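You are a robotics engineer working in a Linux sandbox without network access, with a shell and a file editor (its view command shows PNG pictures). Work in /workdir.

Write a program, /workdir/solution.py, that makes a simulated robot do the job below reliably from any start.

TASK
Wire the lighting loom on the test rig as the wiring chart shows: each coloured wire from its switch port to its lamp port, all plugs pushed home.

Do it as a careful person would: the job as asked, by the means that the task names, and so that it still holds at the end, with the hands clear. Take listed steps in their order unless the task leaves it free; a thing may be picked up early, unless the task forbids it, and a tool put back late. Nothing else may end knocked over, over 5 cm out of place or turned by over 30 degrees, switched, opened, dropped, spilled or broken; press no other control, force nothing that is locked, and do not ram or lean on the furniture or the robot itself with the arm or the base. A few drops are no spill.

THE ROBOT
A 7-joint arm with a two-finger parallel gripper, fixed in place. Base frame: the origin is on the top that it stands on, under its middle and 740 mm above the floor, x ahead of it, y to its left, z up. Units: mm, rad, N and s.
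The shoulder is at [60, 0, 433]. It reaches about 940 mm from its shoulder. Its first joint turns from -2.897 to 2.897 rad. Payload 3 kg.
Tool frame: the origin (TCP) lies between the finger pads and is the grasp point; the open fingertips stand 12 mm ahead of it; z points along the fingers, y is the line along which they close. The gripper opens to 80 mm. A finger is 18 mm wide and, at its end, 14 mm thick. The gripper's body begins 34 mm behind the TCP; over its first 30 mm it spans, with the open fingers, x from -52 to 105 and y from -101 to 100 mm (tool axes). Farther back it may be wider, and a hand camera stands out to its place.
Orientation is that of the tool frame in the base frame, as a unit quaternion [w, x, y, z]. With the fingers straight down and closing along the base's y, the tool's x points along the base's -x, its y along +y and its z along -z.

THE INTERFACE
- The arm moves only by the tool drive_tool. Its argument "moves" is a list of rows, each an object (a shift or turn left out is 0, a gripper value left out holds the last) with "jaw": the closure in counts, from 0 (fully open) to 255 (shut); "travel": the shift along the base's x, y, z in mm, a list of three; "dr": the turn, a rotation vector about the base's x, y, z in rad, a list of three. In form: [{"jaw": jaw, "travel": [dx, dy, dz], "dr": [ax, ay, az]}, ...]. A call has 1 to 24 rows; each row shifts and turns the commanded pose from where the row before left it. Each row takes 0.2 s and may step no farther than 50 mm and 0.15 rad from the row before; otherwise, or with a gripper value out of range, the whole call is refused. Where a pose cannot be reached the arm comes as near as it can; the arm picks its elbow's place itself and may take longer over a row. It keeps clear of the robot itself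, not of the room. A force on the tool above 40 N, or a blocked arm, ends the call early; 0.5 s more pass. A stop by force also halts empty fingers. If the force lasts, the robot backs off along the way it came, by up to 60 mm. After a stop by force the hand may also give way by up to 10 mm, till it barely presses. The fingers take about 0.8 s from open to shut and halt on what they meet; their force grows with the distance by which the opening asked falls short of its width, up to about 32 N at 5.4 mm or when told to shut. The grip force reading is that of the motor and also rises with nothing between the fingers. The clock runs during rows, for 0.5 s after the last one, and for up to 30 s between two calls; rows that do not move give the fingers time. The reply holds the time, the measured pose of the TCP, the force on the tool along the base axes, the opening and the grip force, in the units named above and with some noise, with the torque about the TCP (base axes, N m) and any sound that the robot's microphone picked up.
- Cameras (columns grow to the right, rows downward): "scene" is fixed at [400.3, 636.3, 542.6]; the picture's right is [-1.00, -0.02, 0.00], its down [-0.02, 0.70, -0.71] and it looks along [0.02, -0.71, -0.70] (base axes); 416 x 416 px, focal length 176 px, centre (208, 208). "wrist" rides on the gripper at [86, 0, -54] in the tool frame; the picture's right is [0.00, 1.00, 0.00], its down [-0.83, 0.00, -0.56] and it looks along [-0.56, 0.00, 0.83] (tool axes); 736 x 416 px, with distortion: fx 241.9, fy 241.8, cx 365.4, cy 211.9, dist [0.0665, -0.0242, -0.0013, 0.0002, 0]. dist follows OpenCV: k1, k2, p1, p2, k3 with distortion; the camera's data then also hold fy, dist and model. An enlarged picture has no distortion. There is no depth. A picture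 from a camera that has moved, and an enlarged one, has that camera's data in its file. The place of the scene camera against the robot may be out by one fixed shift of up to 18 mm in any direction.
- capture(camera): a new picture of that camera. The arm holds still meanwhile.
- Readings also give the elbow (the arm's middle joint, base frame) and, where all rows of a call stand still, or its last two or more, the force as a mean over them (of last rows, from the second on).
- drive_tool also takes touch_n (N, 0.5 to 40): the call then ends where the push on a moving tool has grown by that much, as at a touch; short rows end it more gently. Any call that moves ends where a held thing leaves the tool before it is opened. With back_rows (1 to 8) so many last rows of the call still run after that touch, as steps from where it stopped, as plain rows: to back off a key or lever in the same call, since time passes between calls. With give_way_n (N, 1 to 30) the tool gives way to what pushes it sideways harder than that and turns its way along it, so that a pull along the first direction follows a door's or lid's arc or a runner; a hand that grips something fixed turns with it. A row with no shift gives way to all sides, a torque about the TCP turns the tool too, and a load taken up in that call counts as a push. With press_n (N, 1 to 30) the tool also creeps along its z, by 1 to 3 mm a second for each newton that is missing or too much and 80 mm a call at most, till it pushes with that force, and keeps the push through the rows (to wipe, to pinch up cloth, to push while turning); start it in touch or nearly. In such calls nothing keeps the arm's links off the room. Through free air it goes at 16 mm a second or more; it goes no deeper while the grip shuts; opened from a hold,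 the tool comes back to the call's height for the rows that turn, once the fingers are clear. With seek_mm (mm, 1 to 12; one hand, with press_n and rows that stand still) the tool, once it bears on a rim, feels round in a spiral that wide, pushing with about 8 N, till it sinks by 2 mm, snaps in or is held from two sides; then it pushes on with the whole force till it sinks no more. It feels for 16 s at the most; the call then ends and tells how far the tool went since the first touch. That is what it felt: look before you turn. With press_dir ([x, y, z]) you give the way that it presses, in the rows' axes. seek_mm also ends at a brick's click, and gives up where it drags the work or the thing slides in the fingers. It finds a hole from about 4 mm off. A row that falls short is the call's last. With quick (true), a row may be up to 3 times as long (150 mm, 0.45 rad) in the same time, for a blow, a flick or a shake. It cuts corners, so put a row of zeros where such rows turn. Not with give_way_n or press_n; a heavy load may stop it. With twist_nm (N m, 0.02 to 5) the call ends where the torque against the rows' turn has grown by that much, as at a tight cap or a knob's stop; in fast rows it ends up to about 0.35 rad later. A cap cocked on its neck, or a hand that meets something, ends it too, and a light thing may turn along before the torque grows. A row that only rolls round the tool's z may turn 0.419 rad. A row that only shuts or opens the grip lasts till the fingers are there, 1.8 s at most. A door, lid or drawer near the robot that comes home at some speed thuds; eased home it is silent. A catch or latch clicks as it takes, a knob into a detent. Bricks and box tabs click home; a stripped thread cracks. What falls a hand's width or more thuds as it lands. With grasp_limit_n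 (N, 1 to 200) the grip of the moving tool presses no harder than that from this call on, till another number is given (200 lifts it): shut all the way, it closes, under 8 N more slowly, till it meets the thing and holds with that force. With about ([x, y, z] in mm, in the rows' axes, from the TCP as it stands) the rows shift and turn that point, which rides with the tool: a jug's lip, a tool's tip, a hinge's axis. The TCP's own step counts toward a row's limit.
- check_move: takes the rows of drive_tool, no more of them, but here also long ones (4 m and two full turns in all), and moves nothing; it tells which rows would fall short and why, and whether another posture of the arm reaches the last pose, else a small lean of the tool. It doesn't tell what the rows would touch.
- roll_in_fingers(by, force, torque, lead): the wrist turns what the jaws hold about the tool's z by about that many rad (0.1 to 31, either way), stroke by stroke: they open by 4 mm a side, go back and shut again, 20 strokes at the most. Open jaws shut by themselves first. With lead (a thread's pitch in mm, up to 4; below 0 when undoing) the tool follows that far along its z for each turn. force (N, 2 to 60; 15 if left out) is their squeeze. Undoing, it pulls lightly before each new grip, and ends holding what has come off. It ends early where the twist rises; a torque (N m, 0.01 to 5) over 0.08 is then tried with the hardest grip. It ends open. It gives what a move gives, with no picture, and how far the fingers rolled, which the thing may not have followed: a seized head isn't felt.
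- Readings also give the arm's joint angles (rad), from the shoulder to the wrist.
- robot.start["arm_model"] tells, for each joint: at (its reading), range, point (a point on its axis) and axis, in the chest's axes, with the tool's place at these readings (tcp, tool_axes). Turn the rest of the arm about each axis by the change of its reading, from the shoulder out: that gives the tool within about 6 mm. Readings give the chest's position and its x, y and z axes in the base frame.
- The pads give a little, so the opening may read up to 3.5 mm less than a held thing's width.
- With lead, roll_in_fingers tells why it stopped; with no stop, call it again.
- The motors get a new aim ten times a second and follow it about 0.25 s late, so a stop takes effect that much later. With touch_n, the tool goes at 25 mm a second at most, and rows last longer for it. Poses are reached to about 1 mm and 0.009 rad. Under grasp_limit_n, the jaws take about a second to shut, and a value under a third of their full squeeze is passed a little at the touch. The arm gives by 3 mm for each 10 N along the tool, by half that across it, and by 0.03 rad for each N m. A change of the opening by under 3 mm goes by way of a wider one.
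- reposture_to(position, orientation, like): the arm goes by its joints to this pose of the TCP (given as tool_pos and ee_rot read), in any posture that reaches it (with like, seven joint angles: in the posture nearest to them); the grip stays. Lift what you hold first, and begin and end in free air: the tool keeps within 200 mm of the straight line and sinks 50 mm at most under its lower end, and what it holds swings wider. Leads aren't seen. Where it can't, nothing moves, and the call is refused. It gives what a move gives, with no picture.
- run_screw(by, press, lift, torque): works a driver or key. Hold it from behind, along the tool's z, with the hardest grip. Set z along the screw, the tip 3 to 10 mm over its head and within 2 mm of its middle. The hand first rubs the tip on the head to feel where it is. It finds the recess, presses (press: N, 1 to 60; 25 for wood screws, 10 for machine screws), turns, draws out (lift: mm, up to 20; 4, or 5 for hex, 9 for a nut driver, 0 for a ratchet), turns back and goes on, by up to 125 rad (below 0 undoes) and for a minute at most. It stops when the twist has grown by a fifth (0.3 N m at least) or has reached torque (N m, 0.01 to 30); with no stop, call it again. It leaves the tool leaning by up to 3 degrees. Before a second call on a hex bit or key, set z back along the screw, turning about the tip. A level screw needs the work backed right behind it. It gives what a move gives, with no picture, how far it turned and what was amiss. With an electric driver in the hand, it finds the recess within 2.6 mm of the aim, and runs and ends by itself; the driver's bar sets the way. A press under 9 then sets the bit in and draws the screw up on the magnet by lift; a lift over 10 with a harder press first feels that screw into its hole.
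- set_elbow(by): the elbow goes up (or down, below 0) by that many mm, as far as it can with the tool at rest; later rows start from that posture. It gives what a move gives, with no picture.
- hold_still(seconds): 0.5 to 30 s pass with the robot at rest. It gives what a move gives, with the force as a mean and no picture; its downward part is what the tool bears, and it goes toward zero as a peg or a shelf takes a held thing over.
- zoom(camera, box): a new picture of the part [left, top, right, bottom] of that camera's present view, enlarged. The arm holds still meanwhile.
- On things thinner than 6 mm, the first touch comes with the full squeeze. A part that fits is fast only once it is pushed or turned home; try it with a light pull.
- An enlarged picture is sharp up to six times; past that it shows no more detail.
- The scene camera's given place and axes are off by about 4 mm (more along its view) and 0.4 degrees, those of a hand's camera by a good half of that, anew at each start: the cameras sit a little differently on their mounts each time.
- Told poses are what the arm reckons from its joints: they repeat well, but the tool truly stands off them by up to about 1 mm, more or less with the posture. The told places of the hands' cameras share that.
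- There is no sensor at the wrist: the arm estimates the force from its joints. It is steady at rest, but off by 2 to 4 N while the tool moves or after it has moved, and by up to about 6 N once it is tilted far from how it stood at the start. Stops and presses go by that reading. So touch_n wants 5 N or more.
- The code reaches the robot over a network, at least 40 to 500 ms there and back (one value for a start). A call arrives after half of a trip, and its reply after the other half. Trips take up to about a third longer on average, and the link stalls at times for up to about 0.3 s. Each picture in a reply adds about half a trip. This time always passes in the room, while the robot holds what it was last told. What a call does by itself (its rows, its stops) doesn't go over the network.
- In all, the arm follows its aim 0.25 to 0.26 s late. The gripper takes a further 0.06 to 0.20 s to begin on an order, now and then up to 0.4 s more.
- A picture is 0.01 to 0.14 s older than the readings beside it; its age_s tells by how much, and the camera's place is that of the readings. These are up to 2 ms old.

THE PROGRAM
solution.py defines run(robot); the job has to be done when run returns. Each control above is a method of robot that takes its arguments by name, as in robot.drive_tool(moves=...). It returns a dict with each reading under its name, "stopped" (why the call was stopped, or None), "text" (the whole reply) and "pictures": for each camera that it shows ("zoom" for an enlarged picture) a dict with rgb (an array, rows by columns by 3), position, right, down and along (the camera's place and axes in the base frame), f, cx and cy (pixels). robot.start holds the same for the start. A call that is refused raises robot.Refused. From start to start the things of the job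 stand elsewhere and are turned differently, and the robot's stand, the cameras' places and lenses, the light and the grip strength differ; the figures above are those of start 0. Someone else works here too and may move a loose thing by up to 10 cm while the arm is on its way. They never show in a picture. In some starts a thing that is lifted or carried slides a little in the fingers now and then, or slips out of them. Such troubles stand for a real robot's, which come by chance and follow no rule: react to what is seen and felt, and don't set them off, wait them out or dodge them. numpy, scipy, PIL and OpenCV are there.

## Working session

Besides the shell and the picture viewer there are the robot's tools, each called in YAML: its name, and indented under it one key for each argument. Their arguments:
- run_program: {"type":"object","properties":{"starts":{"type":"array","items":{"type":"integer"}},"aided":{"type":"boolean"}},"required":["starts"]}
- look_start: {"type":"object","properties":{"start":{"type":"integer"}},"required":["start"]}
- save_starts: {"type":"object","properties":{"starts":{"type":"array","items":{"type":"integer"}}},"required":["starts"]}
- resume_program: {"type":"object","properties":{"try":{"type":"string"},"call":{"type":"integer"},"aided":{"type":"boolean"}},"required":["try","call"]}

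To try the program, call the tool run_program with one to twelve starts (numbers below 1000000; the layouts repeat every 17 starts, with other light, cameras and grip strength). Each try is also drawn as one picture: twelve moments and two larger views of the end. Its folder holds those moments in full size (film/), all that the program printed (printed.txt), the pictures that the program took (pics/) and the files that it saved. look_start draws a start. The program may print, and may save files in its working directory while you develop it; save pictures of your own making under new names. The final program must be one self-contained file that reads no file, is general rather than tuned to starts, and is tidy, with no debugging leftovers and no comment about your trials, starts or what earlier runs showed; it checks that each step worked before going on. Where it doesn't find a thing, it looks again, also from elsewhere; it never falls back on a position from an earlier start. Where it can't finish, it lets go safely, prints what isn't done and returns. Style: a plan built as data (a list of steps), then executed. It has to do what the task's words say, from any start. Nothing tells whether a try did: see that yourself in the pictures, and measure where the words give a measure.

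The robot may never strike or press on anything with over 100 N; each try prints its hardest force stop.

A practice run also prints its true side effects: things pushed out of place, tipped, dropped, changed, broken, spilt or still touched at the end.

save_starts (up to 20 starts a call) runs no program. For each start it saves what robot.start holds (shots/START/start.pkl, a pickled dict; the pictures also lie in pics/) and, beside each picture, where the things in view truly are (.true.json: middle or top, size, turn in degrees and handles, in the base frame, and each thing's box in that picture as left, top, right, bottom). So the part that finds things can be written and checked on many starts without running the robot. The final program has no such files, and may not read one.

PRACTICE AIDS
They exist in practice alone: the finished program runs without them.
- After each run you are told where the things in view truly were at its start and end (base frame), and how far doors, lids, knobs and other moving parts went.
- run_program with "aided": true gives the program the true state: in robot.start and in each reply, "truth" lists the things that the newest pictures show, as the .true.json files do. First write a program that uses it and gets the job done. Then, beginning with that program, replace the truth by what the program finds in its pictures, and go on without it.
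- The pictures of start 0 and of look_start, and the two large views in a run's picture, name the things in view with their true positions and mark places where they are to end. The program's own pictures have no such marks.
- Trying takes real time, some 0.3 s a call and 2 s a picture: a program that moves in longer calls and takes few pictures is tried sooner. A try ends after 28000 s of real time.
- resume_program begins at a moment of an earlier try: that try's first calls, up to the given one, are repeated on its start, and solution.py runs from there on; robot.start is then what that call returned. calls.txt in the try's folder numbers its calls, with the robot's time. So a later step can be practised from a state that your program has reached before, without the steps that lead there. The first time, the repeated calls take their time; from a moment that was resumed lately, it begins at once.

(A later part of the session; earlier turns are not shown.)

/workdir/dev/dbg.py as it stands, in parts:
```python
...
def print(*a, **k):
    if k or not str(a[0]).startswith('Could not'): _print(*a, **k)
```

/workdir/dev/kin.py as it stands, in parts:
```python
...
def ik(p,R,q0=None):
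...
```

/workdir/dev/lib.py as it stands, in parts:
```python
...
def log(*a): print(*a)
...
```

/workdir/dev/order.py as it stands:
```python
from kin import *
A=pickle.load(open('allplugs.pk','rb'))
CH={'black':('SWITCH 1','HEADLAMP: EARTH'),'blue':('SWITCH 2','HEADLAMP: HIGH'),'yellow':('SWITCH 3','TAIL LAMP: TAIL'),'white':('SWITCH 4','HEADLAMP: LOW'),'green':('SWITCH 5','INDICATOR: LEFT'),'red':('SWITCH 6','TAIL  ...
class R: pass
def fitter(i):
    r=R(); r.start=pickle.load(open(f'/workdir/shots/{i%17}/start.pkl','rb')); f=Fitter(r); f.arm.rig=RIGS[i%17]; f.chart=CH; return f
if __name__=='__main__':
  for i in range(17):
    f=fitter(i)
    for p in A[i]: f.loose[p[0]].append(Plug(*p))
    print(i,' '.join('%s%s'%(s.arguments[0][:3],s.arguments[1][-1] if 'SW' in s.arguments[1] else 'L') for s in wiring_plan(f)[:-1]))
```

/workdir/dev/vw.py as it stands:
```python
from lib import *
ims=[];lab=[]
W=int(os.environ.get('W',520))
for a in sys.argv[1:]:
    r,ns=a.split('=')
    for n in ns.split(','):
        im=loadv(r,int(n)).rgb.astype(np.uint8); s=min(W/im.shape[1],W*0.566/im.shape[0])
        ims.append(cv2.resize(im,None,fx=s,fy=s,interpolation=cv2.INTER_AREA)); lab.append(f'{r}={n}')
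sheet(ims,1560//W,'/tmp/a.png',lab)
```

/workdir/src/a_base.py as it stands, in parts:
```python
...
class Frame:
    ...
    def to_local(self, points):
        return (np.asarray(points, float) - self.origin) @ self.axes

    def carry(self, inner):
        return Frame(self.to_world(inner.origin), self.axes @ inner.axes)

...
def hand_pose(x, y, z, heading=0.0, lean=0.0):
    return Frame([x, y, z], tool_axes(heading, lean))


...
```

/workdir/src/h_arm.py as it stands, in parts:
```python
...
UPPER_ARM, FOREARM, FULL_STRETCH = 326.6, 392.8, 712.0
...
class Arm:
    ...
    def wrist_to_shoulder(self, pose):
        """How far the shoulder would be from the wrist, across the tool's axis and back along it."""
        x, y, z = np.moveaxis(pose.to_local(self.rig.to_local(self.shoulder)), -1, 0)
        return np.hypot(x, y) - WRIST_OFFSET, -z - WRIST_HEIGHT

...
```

```bash
cd /workdir/dev; python3 vw.py 20:66=104,114,118,125,134,142,160,168,175; grep -E '^\[(1[3-7][0-9])\]' ../runs/020_start66/log.txt | grep -v -E 'soft|check|down' | sed 's/  */ /g; s/plug the orange wire into INDICATOR: RIGHT//' | cut -c1-110 | head -64
```

```text
[131] inspect ora(-132,-168,7.1 h-5 p-0.07)
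[131] grip wire cost 8.9 [-116.5 20.6 6.8] skew 0.73 lean 0.00 12 None refused 0 
[132] ! TOUCH6 None [-246.9 -137.1 15.5] [ 0.8 -0.7 1.8]
[132] ===== orange INDICATOR: RIGHT 929.6 [ 0.4 0.5 0.2 2.9 0.5 -0.2 1.7]
[135] inspect ora(-129,-192,7.1 h-22 p-0.10)
[135] grip shallow cost 5.4 [-19.1 -0. 10.4] skew 0.00 lean 0.00 16.0 None refused 0 
[136] shut 10.1 [-0.2 0.2 -0.4] [ 2.2 -1.2 -1.1]
[136] LAID ora(-128,-158,6.3 h0 p0.00)
[139] inspect ora(-121,-171,7.0 h-12 p-0.07)
[139] grip shallow cost 9.0 [-10. -0. 10.8] skew 0.45 lean 0.00 30.8 None refused 0 
[140] shut 10.4 [ 0. -0.2 -0.2] [ 1.3 -0.2 -0.7]
[140] LAID ora(-129,-160,7.8 h0 p0.00)
[143] inspect ora(-131,-163,7.4 h-4 p-0.07)
[143] grip leaning cost 3.3 [-17. -0. 9.8] skew 0.00 lean 0.30 16.0 [-8. 0. 0.] refused 0 
[144] TROUBLE  the orange plug has moved
[150] ===== orange INDICATOR: RIGHT 1023.1 [ 0.1 1.1 0.4 1.3 -0.3 0.9 1.3]
[153] inspect ora(-115,-181,7.4 h-16 p-0.07)
[153] grip wire cost 9.2 [-125.8 27.4 6.8] skew 0.78 lean 0.00 12 None refused 0 
[154] shut 2.5 [-0. -0.2 0.2] [ 0.8 -0.9 -0.9]
[154] LAID ora(-127,-161,9.5 h0 p0.00)
[157] inspect ora(-132,-183,7.4 h-22 p-0.07)
[157] grip wire cost 8.9 [-116.6 6.2 6.8] skew 0.22 lean 0.00 12 None refused 0 
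[158] shut 1.4 [-0.3 0.4 0.6] [ 1.2 -1.5 -0.3]
[158] LAID ora(-127,-157,8.9 h0 p0.00)
[161] inspect ora(-129,-186,7.4 h-11 p-0.09)
[161] grip shallow cost 8.8 [-19. -0. 10.5] skew 0.00 lean 0.00 16.0 None refused 0 
[162] shut 10.3 [-0.1 -0.1 0.3] [ 0.8 -1.5 -0.4]
[162] LAID ora(-129,-159,6.1 h0 p0.00)
[165] inspect ora(-128,-159,7.3 h0 p-0.07)
[165] grip upright cost 4.3 [-18. 0. 7.7] skew 0.00 lean 0.00 16.0 None refused 0 
[166] shut 10.3 [0.7 0.1 0.3] [ 1. -0.6 -1.8]
[166] LAID ora(-128,-159,8.6 h0 p0.00)
[166] TROUBLE  no good grip was had on the orange plug
[166] ===== orange INDICATOR: RIGHT 1149.2 [ 0.2 0.5 -0.1 2.8 -0.4 -0.1 1.3]
[169] inspect ora(-127,-159,7.2 h-0 p-0.06)
[169] grip leaning cost 1.4 [-21. 0. 9.8] skew 0.00 lean 0.30 16.0 [-12. 0. 0.] refused 0 
[170] shut 9.4 [-0.1 0.2 -0.1] [ 3.2 -0.9 -1. ]
[170] ! stopped in row 12: the arm was blocked; the commanded pose is now the measured one None [ -75.2 -315.1
[170] TROUBLE  the hand was stopped on its way
[170] LAID ora(-55,-316,70.4 h0 p0.00)
[170] ===== orange INDICATOR: RIGHT 1201.1 [ 0.5 0.6 -0.8 3. -0.6 -0.5 1.1]
[173] inspect ora(-34,-314,6.0 h-23 p0.00)
[176] inspect ora(-34,-314,6.6 h-23 p-0.00)
[176] grip wire cost 7.7 [-69.5 -2.7 6.8] skew 0.18 lean 0.00 12 None refused 0 
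[177] shut 1.4 [0.2 0.1 0.7] [ 2.1 -1.3 -0.3]
[177] LAID ora(-60,-264,9.9 h0 p0.00)
```

View /tmp/a.png

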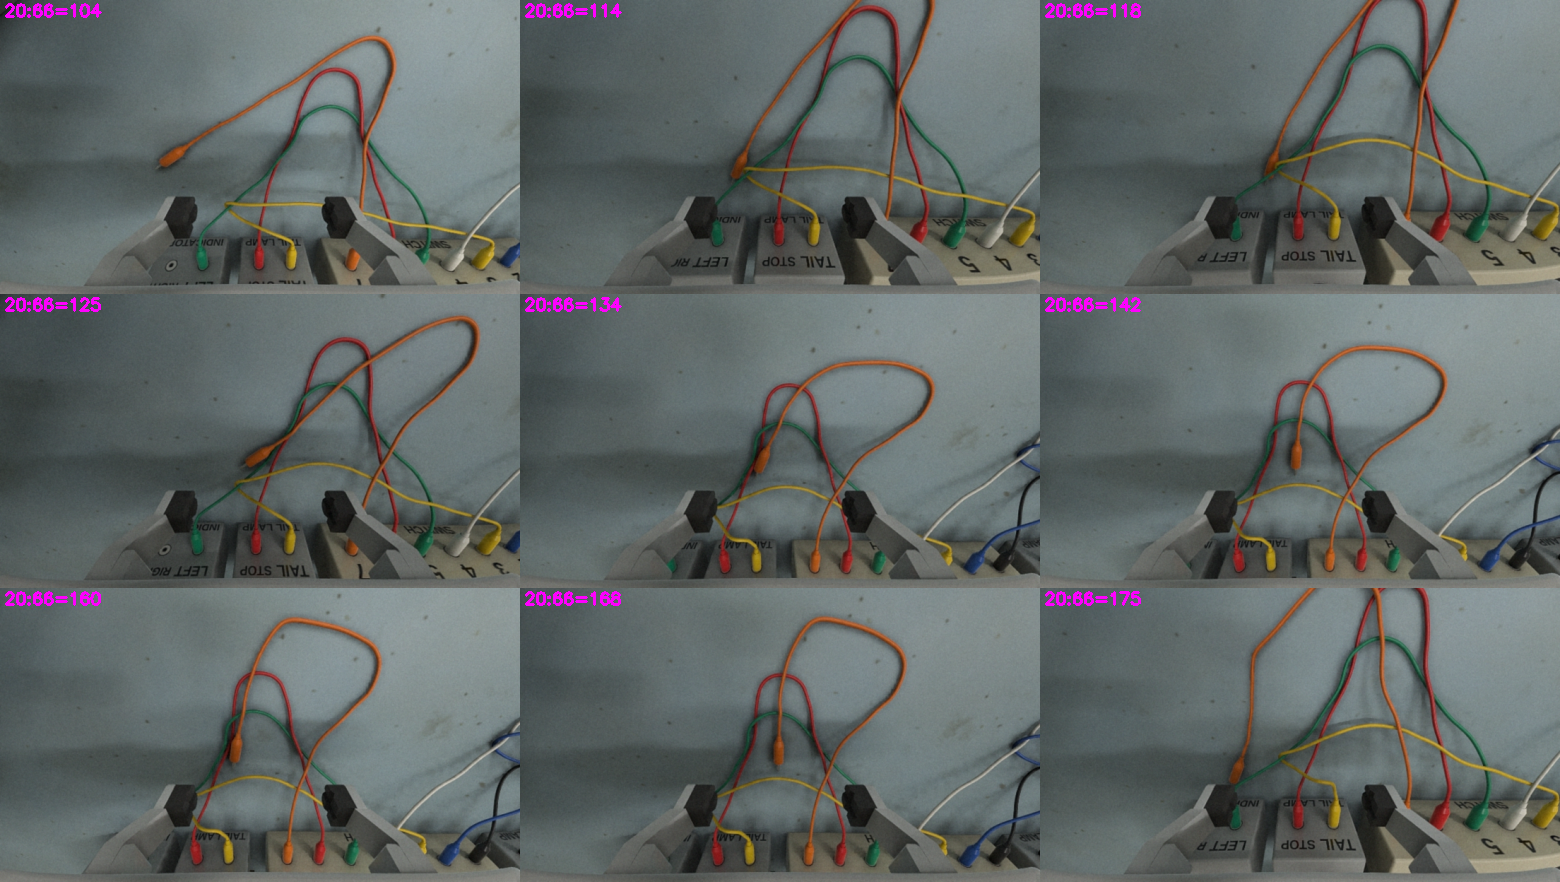

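```bash
cd /workdir/dev; for r in ../runs/01[6-9]_* ../runs/020_*; do grep -B2 -E 'SHORT|blocked|FORCE' $r/log.txt | grep -E 'SHORT|blocked|FORCE' | sed "s/^/${r:8} /; s/  */ /g; s/the commanded pose is now the measured one//" | cut -c1-150; done | tail -32; cat > t1.py <<'P'
from order import *
print(RG.T)
def metric(arm,pose):
    across, back = arm.wrist_to_shoulder(pose); span=np.hypot(across,back)
    return np.arccos(np.minimum((span ** 2 + FOREARM ** 2 - UPPER_ARM ** 2) / (2 * span * FOREARM), 1))-np.arctan2(across,back), span
for s,p,h,l in [(66,(-140,-326,27),-55,.3),(66,(-140,-326,14),-55,.1),(66,(-20,-345,49),0,.3),(66,(-62,-345,49),0,.3),(66,(-62,-345,80),0,.3),(66,(-62,-345,49),0,.1),(55,(-92,-338,27),-36,.3),(55,(-125,-307,27),-23,.3),(55,(-121,-296,27),16,.3),(55,(-62,-345,49),0,.3),(55,(-62,-345,49),0,.1),(55,(-62,-345,49),0,0)]:
    a=fitter(s).arm; pose=hand_pose(*p,np.radians(h),l); w=a.rig.carry(pose); q,e=ik(w.origin,w.axes)
    print(s,p,h,l,np.array(metric(a,pose)),q,round(e,1))
for i in range(17): a=fitter(i).arm; print(i,a.rig.to_local(a.shoulder).round(),np.array([metric(a,hand_pose(-62,y,49,0,l))[0] for y,l in((-345,.3),(-345,.1),(-305,.3),(-235,.3))]))
P
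python3 t1.py
```

```text
016_start12 [36] ! FORCE5 103N None [-137.1 101.5 20.8] [ 13.1 -28.2 -6.3]
016_start4 [43] ! FORCE4 49N None [ -90. -224.7 99.4] [ 2.3 8.3 -3. ]
016_start7 [17] SHORT [-174.1 -308.3 26.6] [-174.9 -307.9 57.3] [ 1.5 0.9 -0.6 2.9 2.8 0.6 -1.2]
018_start18 [97] SHORT [-171.4 -141.6 22.9] [-171.8 -141.5 67.6] [ 1.1 0.7 -0.3 2.7 0. -0.6 0.5]
018_start25 [100] SHORT [ -84.5 -344.3 26.6] [ -83.5 -344.4 75. ] [ 0.5 0.7 -0.4 3. 0. -0.6 1.2]
018_start25 [107] SHORT [-100. -305.2 26.6] [ -99.4 -305.1 32.9] [ 0.6 0.9 -0.4 2.9 -0. -0.6 1.5]
018_start25 [118] SHORT [-110.8 -289. 26.6] [-110.5 -289.1 32.8] [ 0.7 0.9 -0.4 2.9 -0.1 -0.6 1.5]
018_start27 [98] SHORT [ -50.4 -261.2 26.6] [ -50.1 -261. 54.8] [ 0.3 0.7 -0.3 2.8 0.1 -0.6 0.9]
018_start28 [41] SHORT [-100.4 -294. 26.6] [-100.8 -294.1 34.4] [-0.8 0.8 -0.4 2.9 0. -0.6 1.6]
018_start28 [56] SHORT [-161.8 -287.8 24.5] [-161.7 -287.3 31.8] [-1.3 0.8 0.1 3. 0.1 -0.6 0.9]
018_start28 [59] SHORT [-161.5 -287.8 24.5] [-162. -287.8 31.7] [-1.2 0.8 -0. 3. -0.1 -0.6 1. ]
018_start28 [62] SHORT [-161.4 -288. 24.5] [-161.9 -286.6 30.7] [-1.3 0.8 0.1 3. 0.1 -0.6 0.9]
018_start28 [65] SHORT [-161.6 -288. 24.5] [-161.3 -287.7 35.3] [-1.4 0.7 0.1 3. 0.1 -0.6 0.9]
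020_start52 [61] SHORT [-97. -45.9 80. ] [-96. -40.9 86. ] [ 1.3 0.7 -0.6 2.4 -0. 0.1 1.5]
020_start52 [64] SHORT [ -97.1 -132. 80. ] [ -96.1 -125.4 86.9] [ 0.5 0.5 0. 2.6 -0.2 0.1 0.7]
020_start52 [67] SHORT [-106.1 -65.1 80. ] [-107. -59.8 84.6] [ 1.2 0.7 -0.5 2.5 -0.3 -0.1 1.4]
020_start53 [101] SHORT [-88.5 -69.4 29.6] [-85.9 -65.4 31.8] [ 1.2 0.8 -0.4 2.4 0.5 -0.1 0.9]
020_start54 [113] ! FORCE6 40N None [ -83.6 -168.6 26. ] [-0.8 -1.2 3.4]
020_start55 [101] SHORT [-120.8 -296.2 26.6] [-120.9 -296.4 46.8] [ 0.6 0.8 0.1 2.9 0.7 -0.6 1.3]
020_start55 [114] SHORT [ -91.7 -337.4 26.6] [ -91.7 -337.3 46. ] [ 0.3 0.8 0.2 3. 0.8 -0.6 1.4]
020_start55 [117] SHORT [ -91.7 -337.3 26.6] [ -92.2 -337.3 47.1] [ 0.4 0.8 0.1 3. 0.7 -0.5 1.4]
020_start55 [127] SHORT [-125.2 -306.8 26.6] [-124.9 -307.2 39.7] [ 0.5 0.8 0.2 2.9 0.8 -0.6 1.3]
020_start55 [130] SHORT [-125.2 -306.7 26.6] [-125.1 -305.9 41. ] [ 0.5 0.8 0.2 2.9 0.8 -0.6 1.4]
020_start66 [88] ! FORCE11 58N None [ -55.5 -291. 78.9] [ 2.7 6.1 -3.5]
020_start66 [105] SHORT [-140.3 -326.1 26.6] [-139.9 -325.5 34.7] [ 0.2 0.8 -0. 2.9 0.5 -0.5 1.5]
020_start66 [108] SHORT [-140.6 -325.8 26.6] [-140.3 -325.5 37.6] [ 0.2 0.8 -0. 2.9 0.6 -0.6 1.4]
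020_start66 [170] ! stopped in row 12: the arm was blocked;  None [ -75.2 -315.1 82. ] [ 2.3 -1.6 -2.6]
020_start66 [199] SHORT [ -41.1 -345. 49.9] [ -47.6 -344.7 50.8] [ 1. 1.1 -0.8 2.7 2.4 0.6 -1.1]
[[-2.86 -1.73 -2.86  0.1  -2.86 -0.58 -3.65]
 [ 2.86  1.73  2.86  3.04  2.86  3.12  2.08]]
66 (-140, -326, 27) -55 0.3 [  0.29 242.75] [ 0.27  0.82 -0.08  2.92  0.44 -0.53  1.58] 0.0
66 (-140, -326, 14) -55 0.1 [  0.41 250.85] [ 0.01  0.84 -0.13  2.92  0.   -0.58  1.67] 4.4
66 (-20, -345, 49) 0 0.3 [  0.52 278.8 ] [-0.19  0.71 -0.2   2.82  0.   -0.58  0.46] 16.1
66 (-62, -345, 49) 0 0.3 [  0.64 254.01] [-0.06  0.7  -0.25  2.9   0.   -0.58  0.56] 26.8
66 (-62, -345, 80) 0 0.3 [  0.57 229.26] [-0.04  0.58 -0.28  2.98  0.   -0.58  0.53] 19.1
66 (-62, -345, 49) 0 0.1 [  0.3  258.11] [-0.4   0.66 -0.02  2.9   0.05 -0.51  0.33] 0.0
55 (-92, -338, 27) -36 0.3 [  0.38 232.8 ] [ 0.8   0.9  -0.36  2.97  0.   -0.58  1.96] 1.6
55 (-125, -307, 27) -23 0.3 [  0.38 233.81] [ 1.01  0.9  -0.36  2.97  0.   -0.58  1.95] 1.5
55 (-121, -296, 27) 16 0.3 [  0.72 238.09] [ 1.04  0.87 -0.38  2.96  0.   -0.58  1.3 ] 33.9
55 (-62, -345, 49) 0 0.3 [  0.71 221.15] [ 0.66  0.77 -0.4   3.01  0.   -0.58  1.16] 31.5
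55 (-62, -345, 49) 0 0.1 [  0.48 220.77] [ 0.07  0.69 -0.11  3.01  0.   -0.58  0.76] 10.1
55 (-62, -345, 49) 0 0 [  0.32 223.86] [ 0.91  0.71 -0.53  2.76  2.19  0.42 -0.98] 0.0
0 [-333. -433.  433.] [0.64 0.3  0.55 0.37]
1 [-188. -531.  433.] [0.52 0.42 0.37 0.14]
2 [-190. -526.  433.] [0.54 0.44 0.39 0.16]
3 [-315. -452.  433.] [0.65 0.33 0.54 0.35]
4 [-242. -479.  433.] [0.71 0.48 0.56 0.31]
5 [-160. -500.  433.] [0.63 0.58 0.46 0.22]
6 [-286. -485.  433.] [0.62 0.35 0.49 0.28]
7 [-335. -426.  433.] [0.65 0.31 0.57 0.39]
8 [-336. -494.  433.] [0.5  0.21 0.39 0.21]
9 [-282. -484.  433.] [0.63 0.36 0.5  0.28]
10 [-333. -428.  433.] [0.66 0.31 0.57 0.39]
11 [-258. -481.  433.] [0.68 0.43 0.54 0.3 ]
12 [-225. -514.  433.] [0.59 0.42 0.44 0.21]
13 [-329. -440.  433.] [0.64 0.31 0.55 0.36]
14 [-286. -486.  433.] [0.62 0.35 0.49 0.27]
15 [-333. -436.  433.] [0.64 0.3  0.55 0.37]
16 [-235. -489.  433.] [0.68 0.47 0.53 0.28]
```

```bash
cd /workdir/dev; cat > t2.py <<'P'
import re,glob,numpy as np
rows=[]
for d in sorted(glob.glob('/workdir/runs/01[789]_*')+glob.glob('/workdir/runs/020_*')):
    kind=None;laid=None
    try: L=open(d+'/log.txt').readlines()
    except: continue
    for l in L:
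        w=l.split()
        if w[1]=='grip': kind=w[2]; sk=float(re.search(r'skew (\S+)',l)[1])
        if w[1]=='LAID': laid=list(map(float,re.search(r'\((-?\d+),(-?\d+),(\S+)',l).groups()))
        if 'TROUBLE' in l: kind=None
        if w[1]=='inspect' and laid:
            m=[list(map(float,x)) for x in re.findall(r'\((-?\d+),(-?\d+),(\S+) h(-?\d+) p(\S+)\)',l)]
            if m and kind in('upright','shallow'):
                p=min(m,key=lambda p:np.hypot(p[0]-laid[0],p[1]-laid[1])); rows.append((p[0]-laid[0],p[1]-laid[1],p[2],p[3],p[4]))
            laid=None
r=np.array(rows); print(len(r)); np.set_printoptions(precision=2,suppress=True)
for k,n in enumerate(['dx','dy','z','h','p']): print(n,np.percentile(r[:,k],[3,10,25,50,75,90,97]))
P
python3 t2.py; for r in ../runs/020_*; do awk '/=====/{p=$0} /grip leaning/{g=$0} /roll/{r=$3} /pushed/{ if (p ~ /INDIC/) {match(g,/lean [0-9.]+/); split(p,a," "); printf "%s %s roll %s %s; ", a[5], substr(g,RSTART,RLENGTH), r, $3}; r=0}' $r/log.txt; done; echo; grep -E '^\[8[78]\]' ../runs/020_start66/log.txt | cut -c1-150; cat ../src/c_ports.py | sed -n '/def port_is_open/,/^$/p'; python3 vw.py 20:54=131,132 20:55=110,147 20:58=34 20:66=101
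```

```text
98
dx [-10.81  -2.3    0.     1.     4.     8.    20.45]
dy [-17.54  -7.3   -2.     0.     4.75  13.    22.09]
z [4.58 5.04 5.53 6.   6.5  7.4  8.12]
h [-29.62 -20.    -4.     4.    12.75  27.5   46.  ]
p [-0.16 -0.07 -0.02  0.01  0.02  0.02  0.04]
RIGHT lean 0.30 roll 0 True; LEFT lean 0.30 roll -0.1 True; LEFT lean 0.30 roll -0.1 True; RIGHT lean 0.30 roll 0 True; LEFT lean 0.30 roll 0 True; RIGHT lean 0.30 roll -0.2 True; LEFT lean 0.30 roll 0 True; RIGHT lean 0.10 roll -0.2 True; RIGHT lean 0.30 roll -0.3 True; LEFT lean 0.30 roll -0.2 True; LEFT lean 0.30 roll -0.1 True; RIGHT lean 0.30 roll -0.2 True; RIGHT lean 0.30 roll -0.4 True; LEFT lean 0.30 roll 0 True; LEFT lean 0.30 roll -0.2 True; 
[87] inspect gre(-110,-131,6.2 h34 p0.00)
[87] grip leaning cost 5.8 [-17.   -0.    8.5] skew 0.00 lean 0.10 20.0 [4. 8. 0.] refused 0 
[88]   down [-0.6 -0.3  0.4] [ 1.  -1.6 -0.1]
[88]   soft 10.6 [ 0.7 -1.7  0.3]
[88]   shut 10.3 [-0.7 -0.4  0.5] [ 0.9 -1.6  0.3]
[88]    ! FORCE11 58N None [ -55.5 -291.    78.9] [ 2.7  6.1 -3.5]
[88] TROUBLE plug the green wire into INDICATOR: LEFT the hand was stopped on its way
[88]   LAID gre(-76,-273,64.9 h0 p0.00)
[88] ===== green INDICATOR: LEFT 635.4 [ 0.8  0.5 -1.   3.  -0.7 -0.4  1.4]
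def port_is_open(view, port):
    """Whether the port shows with no plug in it and no wire across it."""
    return port_scores(view, port_place(port), 3, strip=slice(12, -12)).max() > 0.68
```

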